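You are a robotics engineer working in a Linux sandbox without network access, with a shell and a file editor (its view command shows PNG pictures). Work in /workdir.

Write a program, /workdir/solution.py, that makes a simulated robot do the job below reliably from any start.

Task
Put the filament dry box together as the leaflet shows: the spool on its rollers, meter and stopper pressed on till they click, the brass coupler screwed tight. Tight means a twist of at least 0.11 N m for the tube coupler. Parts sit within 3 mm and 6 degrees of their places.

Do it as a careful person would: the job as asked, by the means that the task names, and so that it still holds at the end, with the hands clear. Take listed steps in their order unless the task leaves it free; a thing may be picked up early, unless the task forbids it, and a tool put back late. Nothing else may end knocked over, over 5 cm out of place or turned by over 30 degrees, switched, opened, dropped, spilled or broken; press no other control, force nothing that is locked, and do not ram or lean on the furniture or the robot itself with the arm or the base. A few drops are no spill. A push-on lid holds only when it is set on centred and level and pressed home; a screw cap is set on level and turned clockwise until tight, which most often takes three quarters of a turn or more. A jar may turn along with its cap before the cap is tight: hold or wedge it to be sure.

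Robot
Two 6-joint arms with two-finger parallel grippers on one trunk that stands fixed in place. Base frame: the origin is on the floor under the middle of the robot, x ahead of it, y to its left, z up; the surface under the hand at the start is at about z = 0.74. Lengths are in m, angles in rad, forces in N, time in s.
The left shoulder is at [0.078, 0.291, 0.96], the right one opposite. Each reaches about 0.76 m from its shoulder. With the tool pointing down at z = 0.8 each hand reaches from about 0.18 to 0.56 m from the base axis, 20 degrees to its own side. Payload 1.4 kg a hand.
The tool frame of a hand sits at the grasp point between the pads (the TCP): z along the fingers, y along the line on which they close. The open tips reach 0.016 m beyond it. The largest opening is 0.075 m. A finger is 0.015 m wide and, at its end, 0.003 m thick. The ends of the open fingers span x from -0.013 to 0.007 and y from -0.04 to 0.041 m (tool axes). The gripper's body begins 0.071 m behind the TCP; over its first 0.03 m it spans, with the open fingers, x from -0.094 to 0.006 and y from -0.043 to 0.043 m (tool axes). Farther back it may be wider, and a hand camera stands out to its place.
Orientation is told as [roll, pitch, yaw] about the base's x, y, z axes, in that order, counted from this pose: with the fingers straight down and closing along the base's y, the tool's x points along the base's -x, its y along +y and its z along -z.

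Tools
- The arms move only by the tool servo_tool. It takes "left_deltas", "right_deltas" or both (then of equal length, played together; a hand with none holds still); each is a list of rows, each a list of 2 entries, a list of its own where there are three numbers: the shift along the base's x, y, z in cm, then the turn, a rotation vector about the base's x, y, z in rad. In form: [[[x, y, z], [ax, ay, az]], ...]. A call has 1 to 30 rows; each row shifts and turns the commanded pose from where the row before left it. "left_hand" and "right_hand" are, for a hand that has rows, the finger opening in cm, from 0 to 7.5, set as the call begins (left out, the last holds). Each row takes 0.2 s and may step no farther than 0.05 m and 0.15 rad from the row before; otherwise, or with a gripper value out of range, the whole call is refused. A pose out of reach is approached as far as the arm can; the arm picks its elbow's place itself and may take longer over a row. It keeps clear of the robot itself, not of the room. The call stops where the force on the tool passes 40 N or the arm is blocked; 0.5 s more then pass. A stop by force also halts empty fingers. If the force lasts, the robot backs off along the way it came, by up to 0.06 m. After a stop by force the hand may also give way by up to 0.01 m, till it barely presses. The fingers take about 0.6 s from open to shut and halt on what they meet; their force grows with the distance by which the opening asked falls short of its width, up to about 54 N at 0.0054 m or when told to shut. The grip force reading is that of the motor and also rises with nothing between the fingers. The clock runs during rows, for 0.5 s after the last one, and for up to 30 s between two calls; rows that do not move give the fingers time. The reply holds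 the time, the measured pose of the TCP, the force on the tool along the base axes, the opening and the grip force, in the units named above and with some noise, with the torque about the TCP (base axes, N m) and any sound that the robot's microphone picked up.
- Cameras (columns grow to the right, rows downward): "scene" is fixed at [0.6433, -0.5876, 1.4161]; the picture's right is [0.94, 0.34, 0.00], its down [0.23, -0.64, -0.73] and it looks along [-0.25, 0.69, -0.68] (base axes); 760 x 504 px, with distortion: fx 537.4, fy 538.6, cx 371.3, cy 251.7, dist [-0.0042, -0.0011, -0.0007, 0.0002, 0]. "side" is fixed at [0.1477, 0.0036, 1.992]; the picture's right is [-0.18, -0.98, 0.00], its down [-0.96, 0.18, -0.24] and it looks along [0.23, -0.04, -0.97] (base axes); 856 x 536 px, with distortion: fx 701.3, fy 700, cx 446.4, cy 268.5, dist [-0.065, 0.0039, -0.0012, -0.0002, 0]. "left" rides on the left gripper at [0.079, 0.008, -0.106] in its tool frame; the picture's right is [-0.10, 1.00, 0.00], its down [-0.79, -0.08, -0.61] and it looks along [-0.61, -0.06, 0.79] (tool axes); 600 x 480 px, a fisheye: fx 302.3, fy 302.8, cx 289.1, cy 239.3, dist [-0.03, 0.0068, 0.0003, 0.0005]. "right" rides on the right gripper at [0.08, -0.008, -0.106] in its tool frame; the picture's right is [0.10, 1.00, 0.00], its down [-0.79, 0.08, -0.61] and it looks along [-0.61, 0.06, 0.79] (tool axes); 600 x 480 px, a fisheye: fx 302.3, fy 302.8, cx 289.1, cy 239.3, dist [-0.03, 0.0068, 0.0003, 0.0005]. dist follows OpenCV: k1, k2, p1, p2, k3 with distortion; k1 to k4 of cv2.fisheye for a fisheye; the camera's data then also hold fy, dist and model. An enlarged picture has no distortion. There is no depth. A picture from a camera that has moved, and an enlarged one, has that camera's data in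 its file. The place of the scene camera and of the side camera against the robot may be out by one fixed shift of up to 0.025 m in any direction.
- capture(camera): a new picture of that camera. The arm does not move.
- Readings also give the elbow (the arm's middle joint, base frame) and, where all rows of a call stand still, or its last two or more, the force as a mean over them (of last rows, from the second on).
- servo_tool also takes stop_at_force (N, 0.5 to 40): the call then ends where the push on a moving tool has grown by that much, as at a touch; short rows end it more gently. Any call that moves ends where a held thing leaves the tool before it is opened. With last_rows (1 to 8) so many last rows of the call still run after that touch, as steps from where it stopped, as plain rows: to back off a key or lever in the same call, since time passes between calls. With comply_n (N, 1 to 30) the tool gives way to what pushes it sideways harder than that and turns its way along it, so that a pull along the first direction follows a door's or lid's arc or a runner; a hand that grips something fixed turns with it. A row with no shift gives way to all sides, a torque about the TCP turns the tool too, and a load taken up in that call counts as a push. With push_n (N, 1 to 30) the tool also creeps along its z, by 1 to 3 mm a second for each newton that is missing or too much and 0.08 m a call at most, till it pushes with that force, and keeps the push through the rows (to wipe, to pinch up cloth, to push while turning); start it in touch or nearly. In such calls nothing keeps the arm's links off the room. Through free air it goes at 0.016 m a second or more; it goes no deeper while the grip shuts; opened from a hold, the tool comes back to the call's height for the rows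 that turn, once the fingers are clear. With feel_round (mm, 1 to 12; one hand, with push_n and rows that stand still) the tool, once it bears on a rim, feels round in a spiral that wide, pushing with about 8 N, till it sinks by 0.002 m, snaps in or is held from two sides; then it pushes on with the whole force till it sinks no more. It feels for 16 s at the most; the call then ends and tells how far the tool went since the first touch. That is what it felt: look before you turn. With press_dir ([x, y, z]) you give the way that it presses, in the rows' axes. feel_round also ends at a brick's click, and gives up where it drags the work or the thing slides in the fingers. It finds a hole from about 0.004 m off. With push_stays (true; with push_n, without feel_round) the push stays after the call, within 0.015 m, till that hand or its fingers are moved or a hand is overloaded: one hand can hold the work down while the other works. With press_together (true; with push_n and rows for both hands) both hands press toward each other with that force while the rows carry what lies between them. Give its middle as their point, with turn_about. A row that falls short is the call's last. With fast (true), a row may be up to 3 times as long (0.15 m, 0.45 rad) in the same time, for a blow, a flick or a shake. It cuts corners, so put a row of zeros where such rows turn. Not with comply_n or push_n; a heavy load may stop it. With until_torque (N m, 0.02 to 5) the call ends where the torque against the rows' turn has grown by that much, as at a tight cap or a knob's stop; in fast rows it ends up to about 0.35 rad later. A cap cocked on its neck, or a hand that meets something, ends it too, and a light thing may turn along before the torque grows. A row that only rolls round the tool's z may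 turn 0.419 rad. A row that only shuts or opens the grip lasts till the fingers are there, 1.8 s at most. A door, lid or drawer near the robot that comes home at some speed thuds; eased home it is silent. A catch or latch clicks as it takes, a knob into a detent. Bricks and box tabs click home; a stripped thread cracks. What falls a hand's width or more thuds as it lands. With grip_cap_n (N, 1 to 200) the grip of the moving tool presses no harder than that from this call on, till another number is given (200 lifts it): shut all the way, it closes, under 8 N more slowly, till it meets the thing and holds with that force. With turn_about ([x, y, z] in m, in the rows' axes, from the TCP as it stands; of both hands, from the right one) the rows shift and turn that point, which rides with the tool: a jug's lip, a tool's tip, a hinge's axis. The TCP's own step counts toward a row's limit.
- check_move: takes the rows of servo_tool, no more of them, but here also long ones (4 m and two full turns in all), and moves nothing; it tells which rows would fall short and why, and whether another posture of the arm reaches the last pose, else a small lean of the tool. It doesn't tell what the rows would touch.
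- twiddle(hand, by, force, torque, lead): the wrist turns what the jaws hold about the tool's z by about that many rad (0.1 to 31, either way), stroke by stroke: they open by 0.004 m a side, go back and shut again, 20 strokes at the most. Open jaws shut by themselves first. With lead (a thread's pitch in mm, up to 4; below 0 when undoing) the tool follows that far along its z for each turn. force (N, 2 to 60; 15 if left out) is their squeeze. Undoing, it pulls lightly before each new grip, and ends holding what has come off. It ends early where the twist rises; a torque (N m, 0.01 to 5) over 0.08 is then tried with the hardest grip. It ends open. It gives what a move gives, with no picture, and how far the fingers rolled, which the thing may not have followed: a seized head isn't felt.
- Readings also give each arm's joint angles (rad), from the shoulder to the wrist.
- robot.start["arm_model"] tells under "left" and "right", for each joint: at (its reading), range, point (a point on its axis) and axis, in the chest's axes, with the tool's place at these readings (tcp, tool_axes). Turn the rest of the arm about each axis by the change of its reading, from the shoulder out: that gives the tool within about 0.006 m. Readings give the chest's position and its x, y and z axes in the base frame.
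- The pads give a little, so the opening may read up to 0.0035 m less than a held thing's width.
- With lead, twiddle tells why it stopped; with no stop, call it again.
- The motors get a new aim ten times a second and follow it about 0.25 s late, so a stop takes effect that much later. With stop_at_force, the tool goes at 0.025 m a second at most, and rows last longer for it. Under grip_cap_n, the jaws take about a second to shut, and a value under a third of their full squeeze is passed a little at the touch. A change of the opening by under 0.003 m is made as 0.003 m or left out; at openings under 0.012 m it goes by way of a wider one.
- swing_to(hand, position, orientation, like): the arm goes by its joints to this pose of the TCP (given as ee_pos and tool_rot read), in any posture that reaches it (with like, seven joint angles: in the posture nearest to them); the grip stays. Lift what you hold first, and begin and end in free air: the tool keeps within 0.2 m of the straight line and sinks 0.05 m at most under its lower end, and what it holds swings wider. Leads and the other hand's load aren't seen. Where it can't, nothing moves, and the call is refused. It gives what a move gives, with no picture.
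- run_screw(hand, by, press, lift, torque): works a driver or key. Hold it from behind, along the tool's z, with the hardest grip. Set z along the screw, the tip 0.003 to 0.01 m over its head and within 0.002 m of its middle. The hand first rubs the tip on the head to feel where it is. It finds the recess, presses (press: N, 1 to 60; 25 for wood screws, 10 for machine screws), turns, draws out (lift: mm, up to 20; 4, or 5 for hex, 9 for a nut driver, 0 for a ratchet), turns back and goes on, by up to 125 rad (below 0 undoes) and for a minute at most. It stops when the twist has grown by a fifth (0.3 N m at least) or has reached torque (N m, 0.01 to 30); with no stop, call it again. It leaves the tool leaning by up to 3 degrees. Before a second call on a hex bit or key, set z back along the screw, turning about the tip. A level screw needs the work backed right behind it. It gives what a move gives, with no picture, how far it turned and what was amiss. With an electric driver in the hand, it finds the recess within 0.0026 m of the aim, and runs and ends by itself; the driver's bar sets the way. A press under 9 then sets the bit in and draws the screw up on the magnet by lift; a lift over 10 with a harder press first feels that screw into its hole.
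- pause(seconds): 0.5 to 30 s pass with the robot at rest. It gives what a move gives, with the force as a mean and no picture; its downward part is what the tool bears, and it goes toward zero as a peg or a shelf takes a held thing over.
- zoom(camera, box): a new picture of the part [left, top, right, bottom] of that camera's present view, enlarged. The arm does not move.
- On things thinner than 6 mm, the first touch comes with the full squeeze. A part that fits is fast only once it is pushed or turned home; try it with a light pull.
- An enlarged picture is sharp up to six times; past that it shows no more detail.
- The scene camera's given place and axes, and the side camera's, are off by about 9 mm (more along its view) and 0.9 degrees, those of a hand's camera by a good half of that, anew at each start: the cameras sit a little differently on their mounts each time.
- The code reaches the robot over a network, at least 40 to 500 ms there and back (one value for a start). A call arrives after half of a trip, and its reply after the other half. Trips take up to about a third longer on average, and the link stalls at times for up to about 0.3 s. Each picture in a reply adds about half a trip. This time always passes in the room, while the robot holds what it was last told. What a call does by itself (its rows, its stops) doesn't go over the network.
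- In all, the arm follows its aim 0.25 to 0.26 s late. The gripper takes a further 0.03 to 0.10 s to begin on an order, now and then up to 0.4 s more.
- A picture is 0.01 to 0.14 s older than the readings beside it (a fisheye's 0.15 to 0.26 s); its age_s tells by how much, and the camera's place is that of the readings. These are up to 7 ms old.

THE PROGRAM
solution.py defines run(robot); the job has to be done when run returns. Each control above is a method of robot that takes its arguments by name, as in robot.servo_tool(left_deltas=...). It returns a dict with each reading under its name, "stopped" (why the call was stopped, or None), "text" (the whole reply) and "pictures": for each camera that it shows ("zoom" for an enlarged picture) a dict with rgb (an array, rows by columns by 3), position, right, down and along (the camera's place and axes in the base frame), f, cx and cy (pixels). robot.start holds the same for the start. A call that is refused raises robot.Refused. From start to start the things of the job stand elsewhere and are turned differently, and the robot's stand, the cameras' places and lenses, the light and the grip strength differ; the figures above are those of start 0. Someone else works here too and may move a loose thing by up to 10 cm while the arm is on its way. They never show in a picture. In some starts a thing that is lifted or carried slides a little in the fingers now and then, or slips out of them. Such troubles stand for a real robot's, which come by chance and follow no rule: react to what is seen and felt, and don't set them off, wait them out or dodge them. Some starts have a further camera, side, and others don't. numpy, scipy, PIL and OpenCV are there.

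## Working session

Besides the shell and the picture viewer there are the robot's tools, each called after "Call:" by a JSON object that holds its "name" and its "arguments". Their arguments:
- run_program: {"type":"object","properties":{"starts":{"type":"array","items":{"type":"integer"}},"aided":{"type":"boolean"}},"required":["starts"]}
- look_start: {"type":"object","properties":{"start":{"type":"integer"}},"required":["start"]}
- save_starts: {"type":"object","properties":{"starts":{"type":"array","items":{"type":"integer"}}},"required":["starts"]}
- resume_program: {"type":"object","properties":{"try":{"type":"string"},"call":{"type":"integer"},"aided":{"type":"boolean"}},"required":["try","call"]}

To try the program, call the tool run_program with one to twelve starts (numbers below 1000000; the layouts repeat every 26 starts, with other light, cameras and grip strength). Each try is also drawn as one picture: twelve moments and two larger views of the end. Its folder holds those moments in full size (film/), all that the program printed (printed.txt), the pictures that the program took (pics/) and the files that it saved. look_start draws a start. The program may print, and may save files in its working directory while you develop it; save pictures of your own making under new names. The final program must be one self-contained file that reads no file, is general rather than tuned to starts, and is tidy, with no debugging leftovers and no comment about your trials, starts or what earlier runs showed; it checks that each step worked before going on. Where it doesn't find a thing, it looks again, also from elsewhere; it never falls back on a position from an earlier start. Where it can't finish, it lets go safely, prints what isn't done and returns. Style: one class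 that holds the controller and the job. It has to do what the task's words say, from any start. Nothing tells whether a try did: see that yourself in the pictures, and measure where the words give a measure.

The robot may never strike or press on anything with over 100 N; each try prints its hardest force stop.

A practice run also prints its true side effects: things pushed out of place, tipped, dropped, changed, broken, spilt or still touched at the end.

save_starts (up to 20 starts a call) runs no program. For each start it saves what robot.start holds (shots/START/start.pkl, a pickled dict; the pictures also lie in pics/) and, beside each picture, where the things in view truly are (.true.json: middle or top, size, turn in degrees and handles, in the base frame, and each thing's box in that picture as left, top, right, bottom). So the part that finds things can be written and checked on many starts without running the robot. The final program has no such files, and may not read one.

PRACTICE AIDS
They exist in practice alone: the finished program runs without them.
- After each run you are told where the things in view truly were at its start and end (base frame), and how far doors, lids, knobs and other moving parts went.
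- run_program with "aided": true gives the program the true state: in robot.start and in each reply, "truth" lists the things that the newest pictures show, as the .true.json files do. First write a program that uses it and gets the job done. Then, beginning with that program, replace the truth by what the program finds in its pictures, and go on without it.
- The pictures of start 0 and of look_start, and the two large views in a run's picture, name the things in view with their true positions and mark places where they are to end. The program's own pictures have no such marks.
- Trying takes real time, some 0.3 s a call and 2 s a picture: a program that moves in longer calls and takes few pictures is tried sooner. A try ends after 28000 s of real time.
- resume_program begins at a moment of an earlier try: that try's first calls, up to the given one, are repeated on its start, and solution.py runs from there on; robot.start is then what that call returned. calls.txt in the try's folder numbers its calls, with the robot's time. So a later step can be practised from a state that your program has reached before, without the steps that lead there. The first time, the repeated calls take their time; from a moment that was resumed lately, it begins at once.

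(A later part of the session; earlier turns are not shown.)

```bash
cd /workdir && cat src/g_control.py
```

```text
# ---------------------------------------------------------------- the robot and its job

OPEN = 0.075
STRIDE = np.array([0.07, 0.07, 0.08, 0.1, 0.1, 0.13])      # joint travel in one row
PADDING = 0.015                                            # clearance kept on the way
STANDOFF = 0.045                                           # from here the fingers come straight in on a part
LIFT = 0.03                                                # a part is raised this far before it is carried off
SPARE = 0.02                                               # the fingers open this much wider than a part
STROKE = 22                                                # steps of ten degrees in a full stroke of the wrist
ATTEMPTS = 8                                               # for each part
DETOUR = 2.0                                               # cost of putting a part down on its way
LIKELY = 0.55                                              # least score of a thing that is searched for
SURE, CLEAR = 0.22, 0.45                                   # shares of edges found: the least that counts, a good one
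GLIMPSE = 0.1                                              # a view with less of a thing's edges can't tell that it is gone
HOVER = 0.003                                              # a part is last lined up this far over the rim of its seat


class Trouble(Exception):
    """A step that can't be done as things stand."""


class Bump(Trouble):
    """A touch where none was expected."""


class NoWay(Trouble):
    """A place that an arm can't get to."""


def new_thing(name, frame):
    """carrier: the thing in whose seat it sits; fast: whether it is snapped or screwed home; turned: how far, so far."""
    return Record(name=name, kind=KINDS[name.split()[0]], pose=frame, carrier=None, fast=False, turned=0.0)


def is_home(thing):
    return thing.carrier is not None and (thing.fast or thing.kind.name not in FASTENED)


def cheapest(plans):
    return min(plans, key=lambda plan: plan.cost, default=Record(cost=np.inf))


def rides_on(thing, carrier):
    return thing.carrier is not None and (thing.carrier is carrier or rides_on(thing.carrier, carrier))


class DryBoxJob:
    def __init__(self, robot):
        self.robot = robot
        self.random = np.random.default_rng(0)
        self.heard = ""
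        self.arms = [self.new_arm(name, side) for name, side in (("left", 1), ("right", -1))]
        self.things, self.lost, self.board = {}, [], None
        self.unseen = UNSEEN
        self.sightings, self.views = [], []
        self.read(robot.start)

    # ------------------------------------------------------------ moving

    def new_arm(self, name, side):
        start = self.robot.start
        points, picture = start["arm_model"][name]["point"], start["pictures"][name]
        foot = shift(np.add(start["chest position"], [*points[0][:2], points[1][2]]))
        tool = self.reported_tool(start, name)
        mount = inverse(tool) @ lens_pose(picture)
        return Record(name=name, side=side, foot=foot, errors=np.zeros(len(ERROR_SPREAD)), held=None,
                      command=solve_joints(inverse(foot) @ tool), play=FRICTION_LAG.copy(), droop=np.zeros(6),
                      sense=np.zeros(6), load=0.0, engaged=False,
                      lens={key: picture[key] for key in ("f", "fy", "cx", "cy", "dist", "model")},
                      size=np.array(picture["rgb"].shape[1::-1]), reported_mount=mount, mount=mount, tones=[])

    @staticmethod
    def reported_tool(reply, name):
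        rotation = Rotation.from_euler("xyz", reply[name + "_tool_rot"]).as_matrix() @ np.diag([-1, 1, -1])
        return pose(rotation, reply[name + "_ee_pos"])

    @staticmethod
    def note_tool(arm, tool):
        arm.reading = solve_joints(inverse(arm.foot) @ tool)
        arm.joints = arm.reading - BACKLASH * np.tanh((arm.command - arm.reading) / 0.003)
        if arm.held is not None:
            arm.held.pose = true_tool(arm) @ arm.grasp

    def read(self, reply):
        self.reply = reply
        self.heard += reply.get("text", "")
        for arm in self.arms:
            self.note_tool(arm, self.reported_tool(reply, arm.name))
            arm.opening = reply[arm.name + "_opening"]
            arm.force = np.array(reply.get(arm.name + "_mean force", reply[arm.name + "_ft_force"]))
            arm.torque = np.array(reply[arm.name + "_wrist_torque"])

    def send(self, arm, commands, **options):
        """Play joint commands as rows of the servo; returns whether a stop that the options ask for ended them."""
        rows, last = [], link_frames(arm.command)[-1]
        for command, tool in zip(commands, link_frames(np.array(commands))[-1]):
            step, last = between(last, tool), tool
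            parts = int(max(length(step[:3]) / 0.048, length(step[3:]) / 0.145)) + 1
            rows += [(command, [list(step[:3] * 100 / parts), list(step[3:] / parts)])] * parts
        for k in range(0, len(rows), 30):
            reply = self.robot.servo_tool(**{arm.name + "_deltas": [row for _, row in rows[k:k + 30]]}, **options)
            arm.command = rows[k:k + 30][-1][0]
            self.read(reply)
            stopped = reply["stopped"] or ("out of reach" if "out of reach" in reply["text"] else "")
            if "pose is now the measured one" in stopped:
                arm.command, arm.sense = arm.reading, np.zeros(6)
            elif stopped:
                self.regain(arm)
            if arm.held is not None and arm.opening < arm.width - 4 * MM:
                thing, arm.held, arm.load = arm.held, None, 0.0
                raise self.missing(thing, "slipped out of the fingers")
            if "torque" in stopped and "until_torque" in options:
                return True
            if stopped:
                arm.engaged = True
                raise Bump(f"the {arm.name} arm was stopped ({stopped})")
        return False

    def missing(self, thing, how="is not where it was"):
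        """Note that a thing has to be looked for; returns the trouble to raise."""
        self.lost.append(thing)
        return Trouble(f"the {thing.name} {how}")

    def regain(self, arm):
        """After a stop the servo's aim is unknown: set it anew to where the arm stands."""
        arm.command, arm.sense = arm.reading, np.zeros(6)
        try:
            self.read(self.robot.swing_to(hand=arm.name, position=self.reply[arm.name + "_ee_pos"],
                                          orientation=self.reply[arm.name + "_tool_rot"],
                                          like=self.reply[arm.name + "_joint angles"]))
        except self.robot.Refused:
            pass

    @staticmethod
    def give(arm, joints, point, force):
        """How far the joints' aim has to lead them for the tool to exert a force at a point of its frame."""
        return tool_slopes(arm, joints, carry(true_tool(arm, joints), point))[:3].T @ force / STIFFNESS

    def slack(self, arm, joints):
        """The lead of the joints' aim at which they bear the load and their friction is idle."""
        if arm.held is None:
            return arm.droop
        return arm.droop + self.give(arm, joints, carry(arm.grasp, arm.held.kind.shape.centre), Z * arm.load)

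    def drive(self, arm, path, fine=False, free=True, **options):
        """Take the links along a path of joint angles, leading each joint by its friction lag.

        On a fine move a joint that keeps its direction keeps its lag. In free air the lag that is left at the end
        refines what is known of the friction and the load.
        """
        path = np.array(path)
        moving = np.abs(path - arm.joints).max(0) > (1e-4 if fine else 0.002)
        commands, before, lag, earlier = [arm.command], arm.joints, arm.command - arm.joints, arm.sense
        for joints in path:
            arm.sense = np.where(moving & (np.abs(joints - before) > 1e-5), np.sign(joints - before), arm.sense)
            lead = np.where(fine & (arm.sense == earlier), lag, self.slack(arm, joints) + arm.sense * arm.play)
            commands.append(np.where(moving, joints + lead, commands[-1]))
            before = joints
        stopped = self.send(arm, commands[1:] + commands[-1:] * 2, **options)
        astray = between(true_tool(arm), true_tool(arm, before))
        if free and (length(astray[:3]) > 0.016 or length(astray[3:]) > 0.09):
            self.relax(arm)
            arm.engaged = True
            raise Bump(f"the {arm.name} hand met something")
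        if free and not fine:
            short = np.clip(before - arm.joints, -0.02, 0.02) * moving
            arm.droop = arm.droop + 0.5 * short
            arm.play = arm.play + 0.1 * short * arm.sense
        return stopped

    def glide(self, arm, goal, pace=0.012, **options):
        """Take the tool to a pose along a straight line, by so many metres a row."""
        start = true_tool(arm)
        step = between(start, goal)
        count = int(max(length(step[:3]), length(step[3:]) * 0.2) / pace) + 1
        path = joints_for(arm, np.array([nudged(start, step * k / count) for k in range(count + 1)]))
        if joint_room(path[1:]).min() < 0.005:
            raise NoWay(f"the {arm.name} arm doesn't reach there")
        self.drive(arm, path[1:] - path[0] + arm.joints, **options)

    def settle(self, arm, goal, point=PAD, within=(0.7 * MM, 2 * MM, 0.03), tries=6, fall=Z):
        """Bring a point of the tool to its place at a goal, within a level, a vertical and an angular tolerance.

        The level error is what would be left at the goal's height, going there along fall. Every joint that moves
        adds scatter, the more if it turns back, so only those move that are worth it. Returns whether any did.
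        """
        weigh = np.eye(6)
        weigh[:2, 2] = -fall[:2] / fall[2]
        weigh /= np.repeat(within, [2, 1, 3])[:, None]
        for done in range(tries):
            tool = true_tool(arm)
            error = weigh @ np.r_[carry(goal, point) - carry(tool, point), between(tool, goal)[3:]]
            slopes = weigh @ tool_slopes(arm, arm.joints, carry(tool, point))
            options = []
            for chosen in itertools.product((0, 1), repeat=6):
                used = slopes * chosen
                step = np.linalg.solve(used.T @ used + np.eye(6) * 400, used.T @ error)
                scatter = np.where(step * arm.sense > 0, 0.0012, 0.0028) * length(used.T)
                options.append((length(np.r_[error - used @ step, scatter]), step))
            step = min(options, key=lambda option: option[0])[1]
            if length(error) < 1 or not step.any():
                return done > 0
            self.drive(arm, [arm.joints + step], fine=True)
        return True

    def relax(self, arm):
        """Take the strain out of an arm that touches something."""
        arm.sense = np.zeros(6)
        self.send(arm, [arm.joints + self.slack(arm, arm.joints)] * 2)

    def grip(self, arm, opening, **options):
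        self.send(arm, [arm.command], **{arm.name + "_hand": min(opening, OPEN) * 100}, **options)

    def obstacles(self, *excepted):
        solids = FURNITURE + self.unseen + (placed(self.board.kind.solids, self.board.pose) if self.board else [])
        sought = self.lost[:1] if self.unseen else []
        for thing in self.things.values():
            if all(thing is not other for other in [*excepted, *sought, *(arm.held for arm in self.arms)]):
                solids = solids + placed(thing.kind.solids, thing.pose)
        return solids

    def balls_of(self, arm, opening=None):
        """The hand and what it holds, as balls in the tool frame."""
        balls = hand_balls(arm.opening if opening is None else opening)
        if arm.held is None:
            return balls
        load = arm.held.kind.balls
        return np.r_[balls, np.c_[carry(arm.grasp, load[:, :3]), load[:, 3]]]

    def route(self, arm, goal, balls):
        """Joint waypoints of a short clear way to a goal."""
        if joint_room(goal) < 0:
            raise NoWay(f"the {arm.name} arm doesn't reach there")
        solids, start = self.obstacles(), arm.joints
        ends = arm_clearance(arm, np.array([start, goal]), balls, solids)

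        def clear(origins, targets):
            path = origins[:, None] + (targets - origins)[:, None] * np.linspace(0, 1, 15)[1:, None]
            gone = [np.abs(path - end).max(-1) for end in (start, goal)]
            needed = np.minimum(PADDING, np.minimum(ends[0] + 0.06 * gone[0], ends[1] + 0.06 * gone[1]) - MM)
            return (arm_clearance(arm, path.reshape(-1, 6), balls, solids).reshape(needed.shape) >= needed).all(1)

        def passable(way):
            marks = np.concatenate([way[:1]] + [strides(a, b, 0.5) for a, b in zip(way, way[1:])])
            return clear(marks[:-1], marks[1:]).all()

        if passable([start, goal]):
            return [goal]
        raised = [self.raised_from(arm, end, balls, solids, clear) for end in (start, goal)]
        ways = [[start, a, goal] for a in np.concatenate(raised)] + [[start, a, b, goal] for a in raised[0] for b in raised[1]]
        ways.sort(key=lambda way: (np.abs(np.diff(way, axis=0)) / STRIDE).max(1).sum() + len(way))
        for way in ways[:40] + ways[40::len(ways) // 120 + 1]:
            if passable(way):
                return way[1:]
        raise NoWay(f"no clear way for the {arm.name} arm")

    def raised_from(self, arm, end, balls, solids, clear):
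        """Postures above a posture that can be reached from it in one clear move."""
        tool = true_tool(arm, end)
        heights = self.random.uniform(0.01, max(0.05, 1.12 - tool[2, 3]), 300)
        steps = self.random.normal(size=(300, 6)) * heights[:, None] * [0.35, 0.35, 0, 1, 1, 1] + heights[:, None] * np.r_[Z, 0, 0, 0]
        joints = joints_for(arm, np.array([nudged(tool, step) for step in steps]))
        joints = joints[joint_room(joints) > 0.06][:80]
        joints = joints[arm_clearance(arm, joints, balls, solids) > PADDING][:30]
        return joints[clear(np.tile(end, (len(joints), 1)), joints)] if len(joints) else joints

    def travel(self, arm, goal, opening=None):
        """Go to a posture by a clear way, easing in and out of each leg."""
        way = [arm.joints] + self.route(arm, goal, self.balls_of(arm, max(arm.opening, opening or 0)))
        path = []
        for start, end in zip(way, way[1:]):
            count = int(1.3 * (np.abs(end - start) / STRIDE).max()) + 2
            shares = np.arange(1, count + 1) / count
            path += list(start + (end - start) * (shares - 0.6 * np.sin(2 * np.pi * shares) / (2 * np.pi))[:, None])
        self.drive(arm, path, **({} if opening is None else {arm.name + "_hand": opening * 100}))

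    def park(self, arm):
        tool = standing([0.25, 0.5 * arm.side, 0.985], arm.side * 45 * DEG) @ spin(Y * np.pi)
        goal = joints_for(arm, tool)
        if np.abs(goal - arm.joints).max() > 0.15:
            self.travel(arm, goal)

    def choose(self, arm):
        """Make room for one arm to work."""
        self.park(self.arms[arm is self.arms[0]])

    # ------------------------------------------------------------ looking

    def picture(self, arm, box=None):
        """A view from a hand's camera, whole or enlarged."""
        reply = self.robot.capture(camera=arm.name) if box is None else self.robot.zoom(camera=arm.name, box=box)
        picture = reply["pictures"][arm.name if box is None else "zoom"]
        self.note_tool(arm, lens_pose(picture) @ inverse(arm.reported_mount))
        tone = wood_tone(picture["rgb"]) if box is None or not arm.tones else None
        if tone is not None and self.board is None:
            arm.tones.append(tone)
        lens = arm.lens if box is None else {key: picture[key] for key in ("f", "cx", "cy")}
        return self.posed(Record(rgb=picture["rgb"], lens=lens, arm=arm, joints=arm.joints, opening=arm.opening))

    @staticmethod
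    def posed(view):
        """The view with its camera's pose and colour balance as they are known by now."""
        tool = true_tool(view.arm, view.joints)
        view.pose, view.cache = tool @ view.arm.mount, {}
        view.blockers = [(fingers_shape(round(view.opening, 3)), tool), (PALM, tool)]
        view.tone = np.median(view.arm.tones or [np.full(3, 5.1)], 0).astype(np.float32)
        return view

    def look_at(self, arm, point, radius):
        """An enlarged view of the ball around a point."""
        local = carry(inverse(true_tool(arm) @ arm.mount), point)
        half = np.clip(arm.lens["f"] * np.arcsin(min(1, radius / length(local))), 50, 200)
        middle = np.clip(project(arm.lens, local), half, arm.size - half)
        return self.picture(arm, [int(value) for value in np.r_[middle - half, middle + half]])

    def sight_fingers(self, arm, views):
        """Find how the camera really sits on the hand from pictures of the open fingers."""
        for view in views:
            view.pose, view.blockers = arm.reported_mount, [(PALM, np.eye(4))]
        found = fit(fingers_shape(OPEN), np.eye(4), views, [0.006] * 6, (14, 10, 6, 4, 2, 1, 0.7))
        arm.mount = inverse(found.pose) @ arm.reported_mount
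        return found.support
```

```bash
cd /workdir && cat src/h_survey.py
```

```text
    def others(self, thing):
        """The shapes and poses of all things but one."""
        return [(other.kind.shape, other.pose) for other in self.things.values() if other is not thing]

    def shift_to(self, thing, frame):
        """Note a new pose of a thing, and so of the parts that sit on it."""
        for rider in self.things.values():
            if rider.carrier is thing:
                self.shift_to(rider, frame @ inverse(thing.pose) @ rider.pose)
        thing.pose = frame

    def close_up(self, arm, thing, margin=0.012):
        model = thing.kind.shape
        return self.look_at(arm, carry(thing.pose, model.centre), 0.42 * length(model.high - model.low) + margin)

    def best_fit(self, thing, view, start, likely, possible):
        """Fit a thing's shape to a view; where it fits poorly, poses round about are tried as well.

        likely and possible are the errors of the pose to start from, each as six columns of small motions.
        """
        attempt = functools.partial(fit, thing.kind.shape, views=[view], count=int(400 + 5000 * thing.kind.size), others=self.others(thing))
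        found = attempt(start, spread=likely @ likely.T, reaches=(6, 4, 2, 1, 0.7, 0.5))
        for bearing in np.arange(8) * 135 * DEG:
            if found.support < CLEAR and found.seen > GLIMPSE:
                step = possible @ np.r_[1.6 * np.cos(bearing), 1.6 * np.sin(bearing), self.random.normal(size=4) * [0.4, 1, 1, 1]]
                other = attempt(nudged(start, step), spread=possible @ possible.T, reaches=(9, 6, 4, 2, 1, 0.7))
                if other.support > 1.25 * found.support + 0.03 and other.seen > GLIMPSE:
                    found = other
        return found

    def refit(self, thing, view, spread=(0.003, 0.04), least=SURE):
        """Refine a thing's pose from one view; returns False if the view shows that it is not there."""
        wide = (0.005, min(0.1, 0.006 / thing.kind.size))
        found = self.best_fit(thing, view, thing.pose, np.diag(np.repeat(spread, 3)), np.diag(np.repeat(wide, 3)))
        if found.support >= least:
            self.shift_to(thing, found.pose)
        return found.support >= least or found.seen <= GLIMPSE

    def track(self, carrier, view):
        """Refit a thing that should have stayed in its place and may be largely hidden."""
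        return self.refit(carrier, view, (0.002, 0.01), 0.7 * SURE)

    # ------------------------------------------------------------ finding things

    def viewpoints(self, arm, points, distances, count=2500):
        """Random free postures in which the hand's camera looks down at one of the points, with the camera's poses."""
        draw = self.random.uniform
        targets = points[self.random.integers(len(points), size=count)]
        bearing = np.arctan2(targets[:, 1] - arm.foot[1, 3], targets[:, 0] - arm.foot[0, 3])
        tools = (spins(Z, bearing) @ spins(Y, draw(-0.8, 0.3, count)) @ spins(X, draw(-0.4, 0.4, count))
                 @ spins(Z, draw(-1.9, 1.9, count)) @ spin(Y * np.pi))
        rays = sight_lines(arm.lens, draw((0.3, 0.15), (0.7, 0.4), (count, 2)) * arm.size) * draw(*distances, (count, 1))
        tools[:, :3, 3] = targets - (tools[:, :3, :3] @ carry(arm.mount, rays)[..., None])[..., 0]
        joints = joints_for(arm, tools)
        good = (joint_room(joints) > 0.07) & (tools[:, 2, 3] > 0.83)
        good[good] = arm_clearance(arm, joints[good], self.balls_of(arm, OPEN), self.obstacles()) > PADDING
        return joints[good], tools[good] @ arm.mount

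    def sight_quality(self, arm, cameras, points):
        """For each camera pose, how well it shows each point: 0 if hidden, 1 from straight above at 0.3 m."""
        pixels = np.clip(project(arm.lens, carry_each(np.linalg.inv(cameras), points)), 0, arm.size - 1).astype(int)
        solids = [solid for solid in self.obstacles() if all(solid is not space for space in self.unseen)]
        offsets = cameras[:, None, :3, 3] - points
        steep = unit(offsets)[..., 2]
        return (arm.sight[pixels[..., 1], pixels[..., 0]] * in_sight(cameras[:, None, :3, 3], points, solids)
                * (steep > 0.6) * steep * 0.3 / length(offsets))

    def vantage(self, arm, spots, wanted, distances, bonus=None):
        """Go where the hand's camera best shows the wanted spots; returns how much each is wanted after that."""
        joints, cameras = self.viewpoints(arm, spots[wanted > 0.3 * np.median(wanted)], distances)
        quality = self.sight_quality(arm, cameras, spots)
        gain = quality @ wanted
        gain = gain / max(gain.max(initial=0), 1e-9) - 0.1 * np.abs(joints - arm.joints).max(1)
        for best in np.argsort(-gain - (bonus(joints, cameras) if bonus else 0))[:5]:
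            with contextlib.suppress(NoWay):
                self.travel(arm, joints[best], OPEN)
                return wanted * (1 - 0.6 * np.minimum(quality[best], 1))
        raise NoWay(f"no place for the {arm.name} hand to look from")

    def survey(self):
        """Look over the table with both hands, learn the arms' errors from the base, and find every thing."""
        spots, wanted = spots_in(np.array([[0.19, -0.55], [0.7, 0.41]]), 0.05), 1.0
        for arm in self.arms[::-1]:
            self.choose(arm)
            arm.sight = cv2.erode(open_sight(self.picture(arm)), np.ones((25, 25)), borderValue=0)
            own_side, own_fingers = np.where(spots[:, 1] * arm.side > -0.17, 1, 0.05), []
            for step in range(12):
                known = [s.joints for s in self.sightings if s.arm is arm]
                if len(known) >= 6 and step >= 7:
                    break
                bonus = functools.partial(self.new_look_at_base, arm, known) if len(known) < 6 else None
                wanted = self.vantage(arm, spots, wanted * own_side, (0.33, 0.47), bonus) / own_side
                if step < 2:
                    own_fingers.append(self.picture(arm, [190, 160, 390, 360]))
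                    self.sight_fingers(arm, own_fingers)
                self.views.append(self.picture(arm))
                self.sight_base(self.views[-1])
            self.park(arm)
            self.views = [self.posed(view) for view in self.views]
            self.identify("hood")
        if "base" not in self.things:
            raise Trouble("the base was not found")
        for name in ("leaflet", "spool", "basket", "meter", "stopper", "coupler", "roller 1", "roller 2", "cartridge 1", "cartridge 2", "board"):
            self.identify(name)
        self.board, self.unseen = self.things.pop("board"), []

    def new_look_at_base(self, arm, known, joints, cameras):
        """What it is worth to see the base from postures unlike the known ones."""
        base = self.things.get("base")
        outline = carry(base.pose if base else standing([0.46, -0.04, BOARD]), block((-0.1, 0.1), (-0.05, 0.05), (0.031,)))
        novelty = np.min([length((joints - q) * [2, 1, 1, 1, 2, 0.6]) for q in known] + [np.full(len(joints), 1.5)], 0)
        return self.sight_quality(arm, cameras, outline).all(1) * (0.3 + 0.5 * novelty)

    def identify(self, name):
        """Take the best candidate in the survey's views for a thing."""
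        kind = KINDS[name.split()[0]]
        self.things.pop(name, None)
        found = candidates(kind, self.views, WORK_AREA, [TABLE + 0.003 * (kind.size < LARGE)], self.things.values())
        if found:
            self.things[name] = new_thing(name, found[0].pose)
            self.orient(self.things[name], self.views)

    def orient(self, thing, views):
        """Tell which way round the meter lies: its display is blank in the lower left corner."""
        if thing.kind.name == "meter":
            corner, lighter = block(np.linspace(-11, -4, 8), np.linspace(-6, -2.5, 4), (8,)) * MM, 0
            for view in best_views(views, carry(thing.pose, thing.kind.core), self.others(thing), 3):
                pixels = project(view.lens, carry(inverse(view.pose) @ thing.pose, [corner, corner * [-1, -1, 1]]))
                blank, written = cv2.remap(blurred(view, 0.7), pixels.astype(np.float32), None, cv2.INTER_LINEAR).mean((1, 2))
                lighter += blank - written
            thing.pose = thing.pose @ spin(Z * np.pi * (lighter < 0))

    def find(self, thing):
        """Look for a thing that isn't where it was: round that place first, then all over the table."""
        kind, place, views = thing.kind, thing.pose[:3, 3], []
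        rest = [other for other in self.things.values() if other is not thing and not rides_on(other, thing)]
        for radius, count in ((0.14, 4), (0.24, 4), (1, 10)):
            area = np.clip([place[:2] - radius, place[:2] + radius], *WORK_AREA)
            spots = spots_in(area, min(radius / 4, 0.05))
            wanted = 1 / (0.5 + length(spots - place) / radius)
            self.unseen = [upright_box(*area.T / MM, (700, (BOARD + min(kind.size, 0.175)) / MM))]
            tops = [carry(other.pose, other.kind.shape.corners)[:, 2].max() for other in rest
                    if other.kind.name != "leaflet" and length(other.pose[:2, 3] - place[:2]) < radius + other.kind.size / 2]
            for arm in sorted(self.arms, key=lambda arm: -arm.side * place[1])[:1 if radius < 0.2 else 2]:
                self.choose(arm)
                for _ in range(count if radius < 0.2 else count // 2):
                    wanted = self.vantage(arm, spots, wanted, (0.22, 0.33) if radius < 0.2 else (0.3, 0.45))
                    views.append(self.picture(arm))
            for top in (0, max(tops, default=0)):
                levels = np.arange(TABLE + 0.003, max(top + 0.005, BOARD), 2.5 * kind.voxel)
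                found = candidates(kind, views, area, levels, rest)
                if found and found[0].score > (LIKELY if radius < 1 else 0.7 * LIKELY):
                    self.shift_to(thing, found[0].pose)
                    self.orient(thing, views)
                    self.unseen, thing.carrier = [], None
                    return
        raise Trouble(f"the {thing.name} was not found")

    def sight_base(self, view):
        """Use a view of the base, where it shows well, to refine the calibration."""
        base, arm = self.things.get("base"), view.arm
        guesses = [base.pose] if base else []
        if not any(s.arm is arm for s in self.sightings):
            guesses += [g.pose for g in distinct(search(KINDS["base"], [view], WORK_AREA, [BOARD]), 0.04, 0.3)[:3]]
        fits = [fit(SHAPES["base"], guess, [view], [0.03] * 3 + [0.1] * 3, (25, 15, 8, 4, 2, 1, 1)) for guess in guesses]
        found = max(fits, key=lambda f: f.support, default=None)
        if found is None or found.support < 0.42 or found.seen < 0.2:
            return found
        if base is None:
            base = self.things["base"] = new_thing("base", found.pose)
        if found.pose[:3, 0] @ base.pose[:3, 0] < 0:
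            found.pose = found.pose @ spin(Z * np.pi)
        self.sightings.append(Record(arm=arm, joints=view.joints, from_tool=arm.mount @ inverse(view.pose) @ found.pose))
        errors, base.pose = calibrate(self.arms, self.sightings, base.pose)
        for each, values in zip(self.arms, errors):
            each.errors = values
        return found
```

```bash
cd /workdir && cat src/i_hands.py
```

```text
    # ------------------------------------------------------------ choosing a grasp

    def effort(self, arm, tools, openings, solids, rise, margin=0.06):
        """Cost of each tool pose for coming in along the fingers and for lifting from there; inf where it can't be."""
        stops = [tools, tools @ shift(-Z * 0.02), tools @ shift(-Z * STANDOFF), shift(Z * rise / 2) @ tools, shift(Z * rise) @ tools]
        joints = joints_for(arm, np.array(stops))
        rooms, gap = joint_room(joints), np.full(len(tools), -1.0)
        for opening in np.unique(openings):
            chosen = (rooms.min(0) > margin) & (openings == opening) & (tools[:, 2, 2] < 0.1)
            if chosen.any():
                gaps = arm_clearance(arm, joints[:, chosen].reshape(-1, 6), hand_balls(opening), solids)
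                gap[chosen] = gaps.reshape(len(stops), -1).min(0)
        cost = np.full(len(tools), np.inf)
        good = gap > (margin - 0.06) / 15
        blind = ~in_sight((stops[2][good] @ arm.mount)[:, :3, 3], tools[good, :3, 3] + Z * 0.015, solids)
        cost[good] = (np.arccos(np.clip(-tools[good, 2, 2], -1, 1)) ** 2 + 2 * tools[good, 2, 1] ** 2 + 0.8 * blind
                      + 4 * np.maximum(0.25 - rooms[0, good], 0) + 120 * np.maximum(0.006 - gap[good], 0)
                      + np.maximum(1.2 - joints[0, good, 2], 0))
        return cost

    def best_turns(self, arm, thing, frames, grips, stage, solids, margin=0.06):
        """For each grip, the least cost of having a part so in one of some frames, and the pose that has it.

        stage is "take", "leave", "seat" or "fasten". A screw costs less to fasten where the hand can turn it on for long.
        """
        poses = np.concatenate([frame @ thing.kind.turns for frame in frames])
        tools = poses[None] @ grips.tools[:, None]
        openings = np.minimum(grips.widths + SPARE / (1 if stage in ("take", "fasten") else 2), OPEN)
        rise = {"seat": thing.kind.looks[0], "fasten": 0.005}.get(stage, max(LIFT, self.depth_in_seat(thing, frames[0])))
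        costs = self.effort(arm, tools.reshape(-1, 4, 4), np.repeat(openings, len(poses)), solids, rise, margin)
        costs = costs.reshape(tools.shape[:2])
        if stage == "fasten" and thing.kind.name not in PRESSED:
            steps = np.cumprod([np.isfinite(np.roll(costs, k, 1)) for k in range(1, STROKE + 1)], 0).sum(0)
            costs = np.where(steps > 1, costs + STROKE / np.maximum(steps, 1), np.inf)
        return costs.min(1), poses[costs.argmin(1)]

    def depth_in_seat(self, thing, frame):
        """How far a part in some pose has to go up to be clear of its seat."""
        offsets = [(frame - seat)[:3, 3] for seat in self.free_seats(thing)[1]]
        return max([0] + [thing.kind.looks[0] - offset[2] for offset in offsets if length(offset[:2]) < 0.04 and offset[2] > -0.03])

    def access(self, thing, frames, stage):
        """For each arm and each grip of a part, the cost of having it so in one of some frames, and the best pose."""
        both = [self.best_turns(arm, thing, frames, thing.kind.grips, stage, self.obstacles(thing)) for arm in self.arms]
        return Record(costs=np.array([costs for costs, _ in both]) + thing.kind.grips.costs / 2, poses=[poses for _, poses in both])

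    def grounded(self, thing):
        """A thing's pose, raised if it seems to reach into what it lies on."""
        corners = carry(thing.pose, thing.kind.shape.corners)
        return shift(Z * np.clip(np.max(np.where(self.on_board(corners), BOARD, TABLE) - corners[:, 2]), 0, 0.008)) @ thing.pose

    def on_board(self, points, border=0.002):
        return (np.abs(carry(inverse(self.board.pose), points)[..., :2]) < self.board.kind.solids[0].half[:2] - border).all(-1)

    def joined(self, thing, taking, setting, carrier):
        """The cheapest way to take a part and to set it down with one grip."""
        costs = taking.costs + setting.costs
        arm, k = np.unravel_index(costs.argmin(), costs.shape)
        return Record(thing=thing, arm=self.arms[arm], cost=costs[arm, k], width=thing.kind.grips.widths[k], carrier=carrier,
                      grip=inverse(self.grounded(thing)) @ taking.poses[arm][k] @ thing.kind.grips.tools[k],
                      seat=inverse(carrier.pose) @ setting.poses[arm][k])

    def places_aside(self, thing, *avoided):
        """Poses in which a part can stand on a bare place of the board, well away from the base and from some things."""
        spots = carry(self.board.pose, block(np.arange(-0.27, 0.28, 0.015), np.arange(-0.135, 0.14, 0.015), (0.006,)))
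        solids = self.obstacles(thing)[len(FURNITURE) + len(self.unseen) + 1:]
        apart = np.min([length(spots - other.pose[:3, 3]) for other in (self.things["base"], *avoided)], 0)
        places = []
        for rest in thing.kind.stands:
            rest = shift(-Z * carry(rest, thing.kind.shape.corners)[:, 2].min()) @ rest
            centres, radii = carry(rest, thing.kind.balls[:, :3]), thing.kind.balls[:, 3]
            outline, low = spots[:, None] + centres * [1, 1, 0] + Z * 0.008, centres[:, 2] - radii < 0.01
            room = np.min([(distance_to(solid, outline) - radii).min(1) for solid in solids], 0)
            usable = (room > 0.015) & self.on_board(outline[:, low], radii[low, None] + 0.004).all(1)
            for side in (-0.15, 0, 0.15):
                merit = np.minimum(room, 0.06) + 0.5 * np.minimum(apart, 0.17) - 0.3 * length(spots[:, :2] - [0.36, side])
                place = shift(spots[np.where(usable, merit, -9).argmax()]) @ rest
                if usable.any() and not any(np.allclose(place, other, atol=0.04) for other in places):
                    places.append(place)
        return places

    def own_move(self, thing):
        """The cheapest way to start a part toward its seat: straight there, or to a place where it can be grasped anew."""
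        carrier, seats = self.free_seats(thing)
        taking, seating = self.access(thing, [self.grounded(thing)], "take"), self.access(thing, seats, "seat")
        plans = [self.joined(thing, taking, seating, carrier)]
        if plans[0].cost > 1.5 * DETOUR and np.isfinite(taking.costs.min() + seating.costs.min()):
            stages = [self.access(thing, [place], "take") for place in self.places_aside(thing)]
            onward = [(stage.costs + seating.costs).min() + DETOUR for stage in stages]
            for stage, cost in zip(stages, onward):
                plans.append(self.joined(thing, taking, stage, self.board))
                plans[-1].cost += min(cost, *((stage.costs + other.costs).min() + DETOUR + rest for other, rest in zip(stages, onward)))
        return cheapest(plans)

    @contextlib.contextmanager
    def supposing(self, poses):
        """Plan as if some things had other poses, given by their names."""
        real = {name: self.things[name].pose for name in poses}
        for name in poses:
            self.things[name].pose = poses[name]
        try:
            yield
        finally:
            for name in poses:
                self.things[name].pose = real[name]

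    def cost_if(self, thing, poses):
        with self.supposing(poses):
            return self.own_move(thing).cost

    def making_way(self, other, thing, poses):
        """The move of a loose part to the place where it best lets a part be fitted, with some poses supposed by then."""
        taking = self.access(other, [self.grounded(other)], "take")
        places = self.places_aside(other, thing, other) if np.isfinite(taking.costs.min()) else []
        plans = sorted((self.joined(other, taking, self.access(other, [place], "take"), self.board) for place in places),
                       key=lambda plan: plan.cost)[:8]
        for plan in plans:
            if np.isfinite(plan.cost):
                plan.cost += self.cost_if(thing, {**poses, other.name: self.board.pose @ plan.seat})
        return cheapest(plans)

    def clearing(self, thing):
        """A move that takes one of one or two loose parts out of the way of another."""
        ends = [frame[:2, 3] for frame in (thing.pose, *self.free_seats(thing)[1])]
        near = [other for other in self.things.values() if other is not thing and other.kind.name in SEATS and other.carrier is None
                and length(ends - other.pose[:2, 3]).min() < 0.15 + other.kind.size / 2]
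        for count in (1, 2):
            plans = []
            for group in itertools.combinations(near, count):
                gone = {other.name: shift(-Z) @ other.pose for other in group}
                if np.isfinite(self.cost_if(thing, gone)):
                    plans += [self.making_way(other, thing, gone) for other in group]
            if np.isfinite(cheapest(plans).cost):
                break
        return cheapest(plans)

    def fetching(self):
        """A move that takes a small part out from behind the base, if the finished box would be badly in its way."""
        finished = {name: self.free_seats(self.things[name])[1][0] for name in ("spool", "hood")}
        for thing in (self.things[name] for name in FASTENED):
            later = min(self.cost_if(thing, {**finished, "hood": seat}) for seat in self.free_seats(self.things["hood"])[1])
            if later > DETOUR:
                plan = self.making_way(thing, thing, finished)
                if plan.cost + DETOUR / 2 < later:
                    return plan
        return cheapest([])

    def plan(self, thing):
        """The next move that brings a part nearer to being home."""
        if thing.carrier:
            gripping = self.access(thing, [thing.pose], "fasten")
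            ways = [lambda: self.joined(thing, gripping, gripping, thing.carrier)]
        else:
            ways = [self.fetching] * (thing.name == "spool") + [lambda: self.own_move(thing), lambda: self.clearing(thing)]
        for way in ways:
            plan = way()
            if np.isfinite(plan.cost):
                return plan
        raise self.missing(thing, "can't be grasped as it seems to lie")

    # ------------------------------------------------------------ taking and setting down

    def grasp(self, plan):
        """Shut the fingers on a part as planned."""
        arm, thing = plan.arm, plan.thing
        self.choose(arm)
        self.travel(arm, joints_for(arm, self.grounded(thing) @ plan.grip @ shift(-Z * STANDOFF)), min(plan.width + SPARE, OPEN))
        if not self.refit(thing, self.close_up(arm, thing, 0.02), (0.004, 0.08)):
            raise self.missing(thing)
        arm.engaged = True
        self.glide(arm, thing.pose @ plan.grip @ shift(-Z * 0.022))
        self.settle(arm, thing.pose @ plan.grip @ shift(-Z * 0.022), within=(2 * MM, 4 * MM, 0.04), tries=3)
        self.glide(arm, thing.pose @ plan.grip, 0.006, fine=True)
        self.refit(thing, self.close_up(arm, thing), (0.0015, 0.03))
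        self.settle(arm, thing.pose @ plan.grip, within=(1.8 * MM, 1.5 * MM, 0.05), tries=3)
        self.clasp(arm, thing, plan.width, plan.grip)

    def lift(self, arm):
        depth = self.depth_in_seat(arm.held, arm.held.pose)
        if depth > 0.005:
            self.glide(arm, shift(Z * depth) @ true_tool(arm), 0.006)
        else:
            self.back_off(arm, Z * LIFT)
        arm.engaged = False
        self.check_hold(arm)

    def clasp(self, arm, thing, width, grip):
        """Shut the fingers on a part: the pads centre it and turn it square to their faces."""
        self.grip(arm, 0, grip_cap_n=thing.kind.squeeze)
        if abs(arm.opening - width + MM) > 4 * MM:
            raise self.missing(thing, "was missed by the fingers")
        seen, planned = inverse(true_tool(arm)) @ thing.pose, inverse(grip)
        square = pose(swing(seen[:3, :3] @ planned[1, :3], Y)) @ shift(-PAD) @ seen
        arm.held, arm.width, arm.load = thing, arm.opening, thing.kind.weight
        arm.grasp = shift(PAD + Y * (planned[1, 3] - square[1, 3])) @ square

    def check_hold(self, arm):
        """See how the part sits in the fingers now: it can slide between the pads and swivel on them."""
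        thing = arm.held
        view = self.close_up(arm, thing)
        tool = true_tool(arm, view.joints)
        lever = np.eye(6)
        lever[:3, 3:] = np.cross(np.eye(3), arm.grasp[:3, 3] - PAD).T
        motions = (np.kron(np.eye(2), tool[:3, :3]) @ lever)[:, [0, 2, 1, 3, 4, 5]]
        found = self.best_fit(thing, view, tool @ arm.grasp, motions * [0.002, 0.002, 0.0005, 0.02, 0.1, 0.03],
                              motions * [0.003, 0.003, 0.0005, 0.02, 0.2, 0.03])
        if found.support >= SURE:
            arm.grasp, thing.pose = inverse(tool) @ found.pose, found.pose

    def pose_for(self, arm, frames, stage):
        """Of some frames and their like, the one that the held part can best be brought to."""
        held = Record(tools=inverse(arm.grasp)[None], widths=np.array([arm.width]))
        costs, poses = self.best_turns(arm, arm.held, frames, held, stage, self.obstacles(), 0.012)
        if not np.isfinite(costs[0]):
            raise NoWay(f"the {arm.held.name} can't be set down from this grasp")
        return poses[0]

    @staticmethod
    def over(arm, frame, height):
        """The tool's pose that holds its part at a height over a frame."""
        return shift(Z * height) @ frame @ inverse(arm.grasp)

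    def compare(self, arm, carrier, seat):
        """Look at the held part and at its seat."""
        self.check_hold(arm)
        view = self.look_at(arm, (carrier.pose @ seat)[:3, 3], 0.05 + arm.held.kind.size / 3)
        if not self.track(carrier, view) and not arm.engaged:
            raise self.missing(carrier)

    @staticmethod
    def foot_of(arm):
        """The middle of the held part's lowest level, in the tool frame."""
        thing = arm.held
        middle = carry(thing.pose, thing.kind.shape.centre)
        return carry(inverse(true_tool(arm)), np.r_[middle[:2], carry(thing.pose, thing.kind.shape.corners)[:, 2].min()])

    def height_over(self, arm, frame):
        return arm.held.pose[2, 3] - frame[2, 3]

    def dip(self, arm, carrier, seat):
        """Line the held part up just over its seat's rim till the pictures show it so, and take it just under the rim.

        That last move is made by the shoulder alone, which keeps it on course.
        """
        rim = arm.held.kind.rim
        for tolerance in np.array([0.7, 0.9, 0.9, 1.1, 1.3, 1.5]) * MM:
            self.compare(arm, carrier, seat)
            foot = self.foot_of(arm)
            fall = tool_slopes(arm, arm.joints, carry(true_tool(arm), foot))[:3, 1]
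            hover = shift(fall / fall[2] * HOVER) @ self.over(arm, carrier.pose @ seat, rim)
            if not self.settle(arm, hover, foot, (tolerance, 2.5 * MM, 0.04), 3, fall):
                break
        step = (rim - 0.003 - self.height_over(arm, carrier.pose @ seat)) / fall[2]
        self.drive(arm, arm.joints + np.outer([0.5, 1], np.eye(6)[1] * step), fine=True, free=False)

    def lower(self, arm, frame, beyond=0.004):
        """Let the held part down toward a frame in short steps, till it is there or bears on something."""
        withheld = 0
        while withheld < np.clip(self.height_over(arm, frame), 0.003, 0.006):
            before = self.height_over(arm, frame)
            step = min(0.006, before + beyond)
            if step < 0.003:
                break
            self.glide(arm, self.over(arm, frame, before - step), 0.0031, fine=True, free=False)
            withheld = max(0, withheld + 0.8 * step - before + self.height_over(arm, frame))

    def bear_down(self, arm, point):
        """Press straight down at a point of the tool, harder and harder, till something snaps in."""
        self.grip(arm, 0, grip_cap_n=HARD)
        start, lead = true_tool(arm), self.slack(arm, arm.joints)
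        for force in PRESSING:
            if "snap" not in self.heard:
                sunk = (carry(true_tool(arm), point) - carry(start, point)) * Z
                joints = joints_for(arm, shift(sunk) @ start)
                lead = lead + 0.7 * (joints - arm.joints)
                goal = joints + lead + self.give(arm, joints, point, -Z * force)
                self.send(arm, [*strides(arm.command, goal, 0.012), goal, goal])
        self.relax(arm)
        return "snap" in self.heard

    def release(self, arm):
        """Let go without a jolt, and draw the hand back."""
        arm.load = 0.0
        self.relax(arm)
        arm.held, arm.engaged = None, False
        self.grip(arm, arm.opening + SPARE / 2)
        self.back_off(arm, -true_tool(arm)[:3, 2] * STANDOFF)

    def back_off(self, arm, step):
        """Shift the tool by as much of a step as the arm can."""
        for share in (1, 0.75, 0.5, 0.25):
            with contextlib.suppress(NoWay):
                return self.glide(arm, shift(step * share) @ true_tool(arm), 0.006)

    def put_aside(self, arm, places):
        """Stand the held part on one of some places."""
        thing, place = arm.held, self.pose_for(arm, places, "leave")
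        self.travel(arm, joints_for(arm, self.over(arm, place, LIFT)))
        self.check_hold(arm)
        self.glide(arm, self.over(arm, place, 0.008), 0.006)
        self.lower(arm, place, 0.01)
        self.release(arm)
        if not self.refit(thing, self.close_up(arm, thing, 0.03), (0.004, 0.08)):
            raise self.missing(thing, "did not stay where it was put")
```

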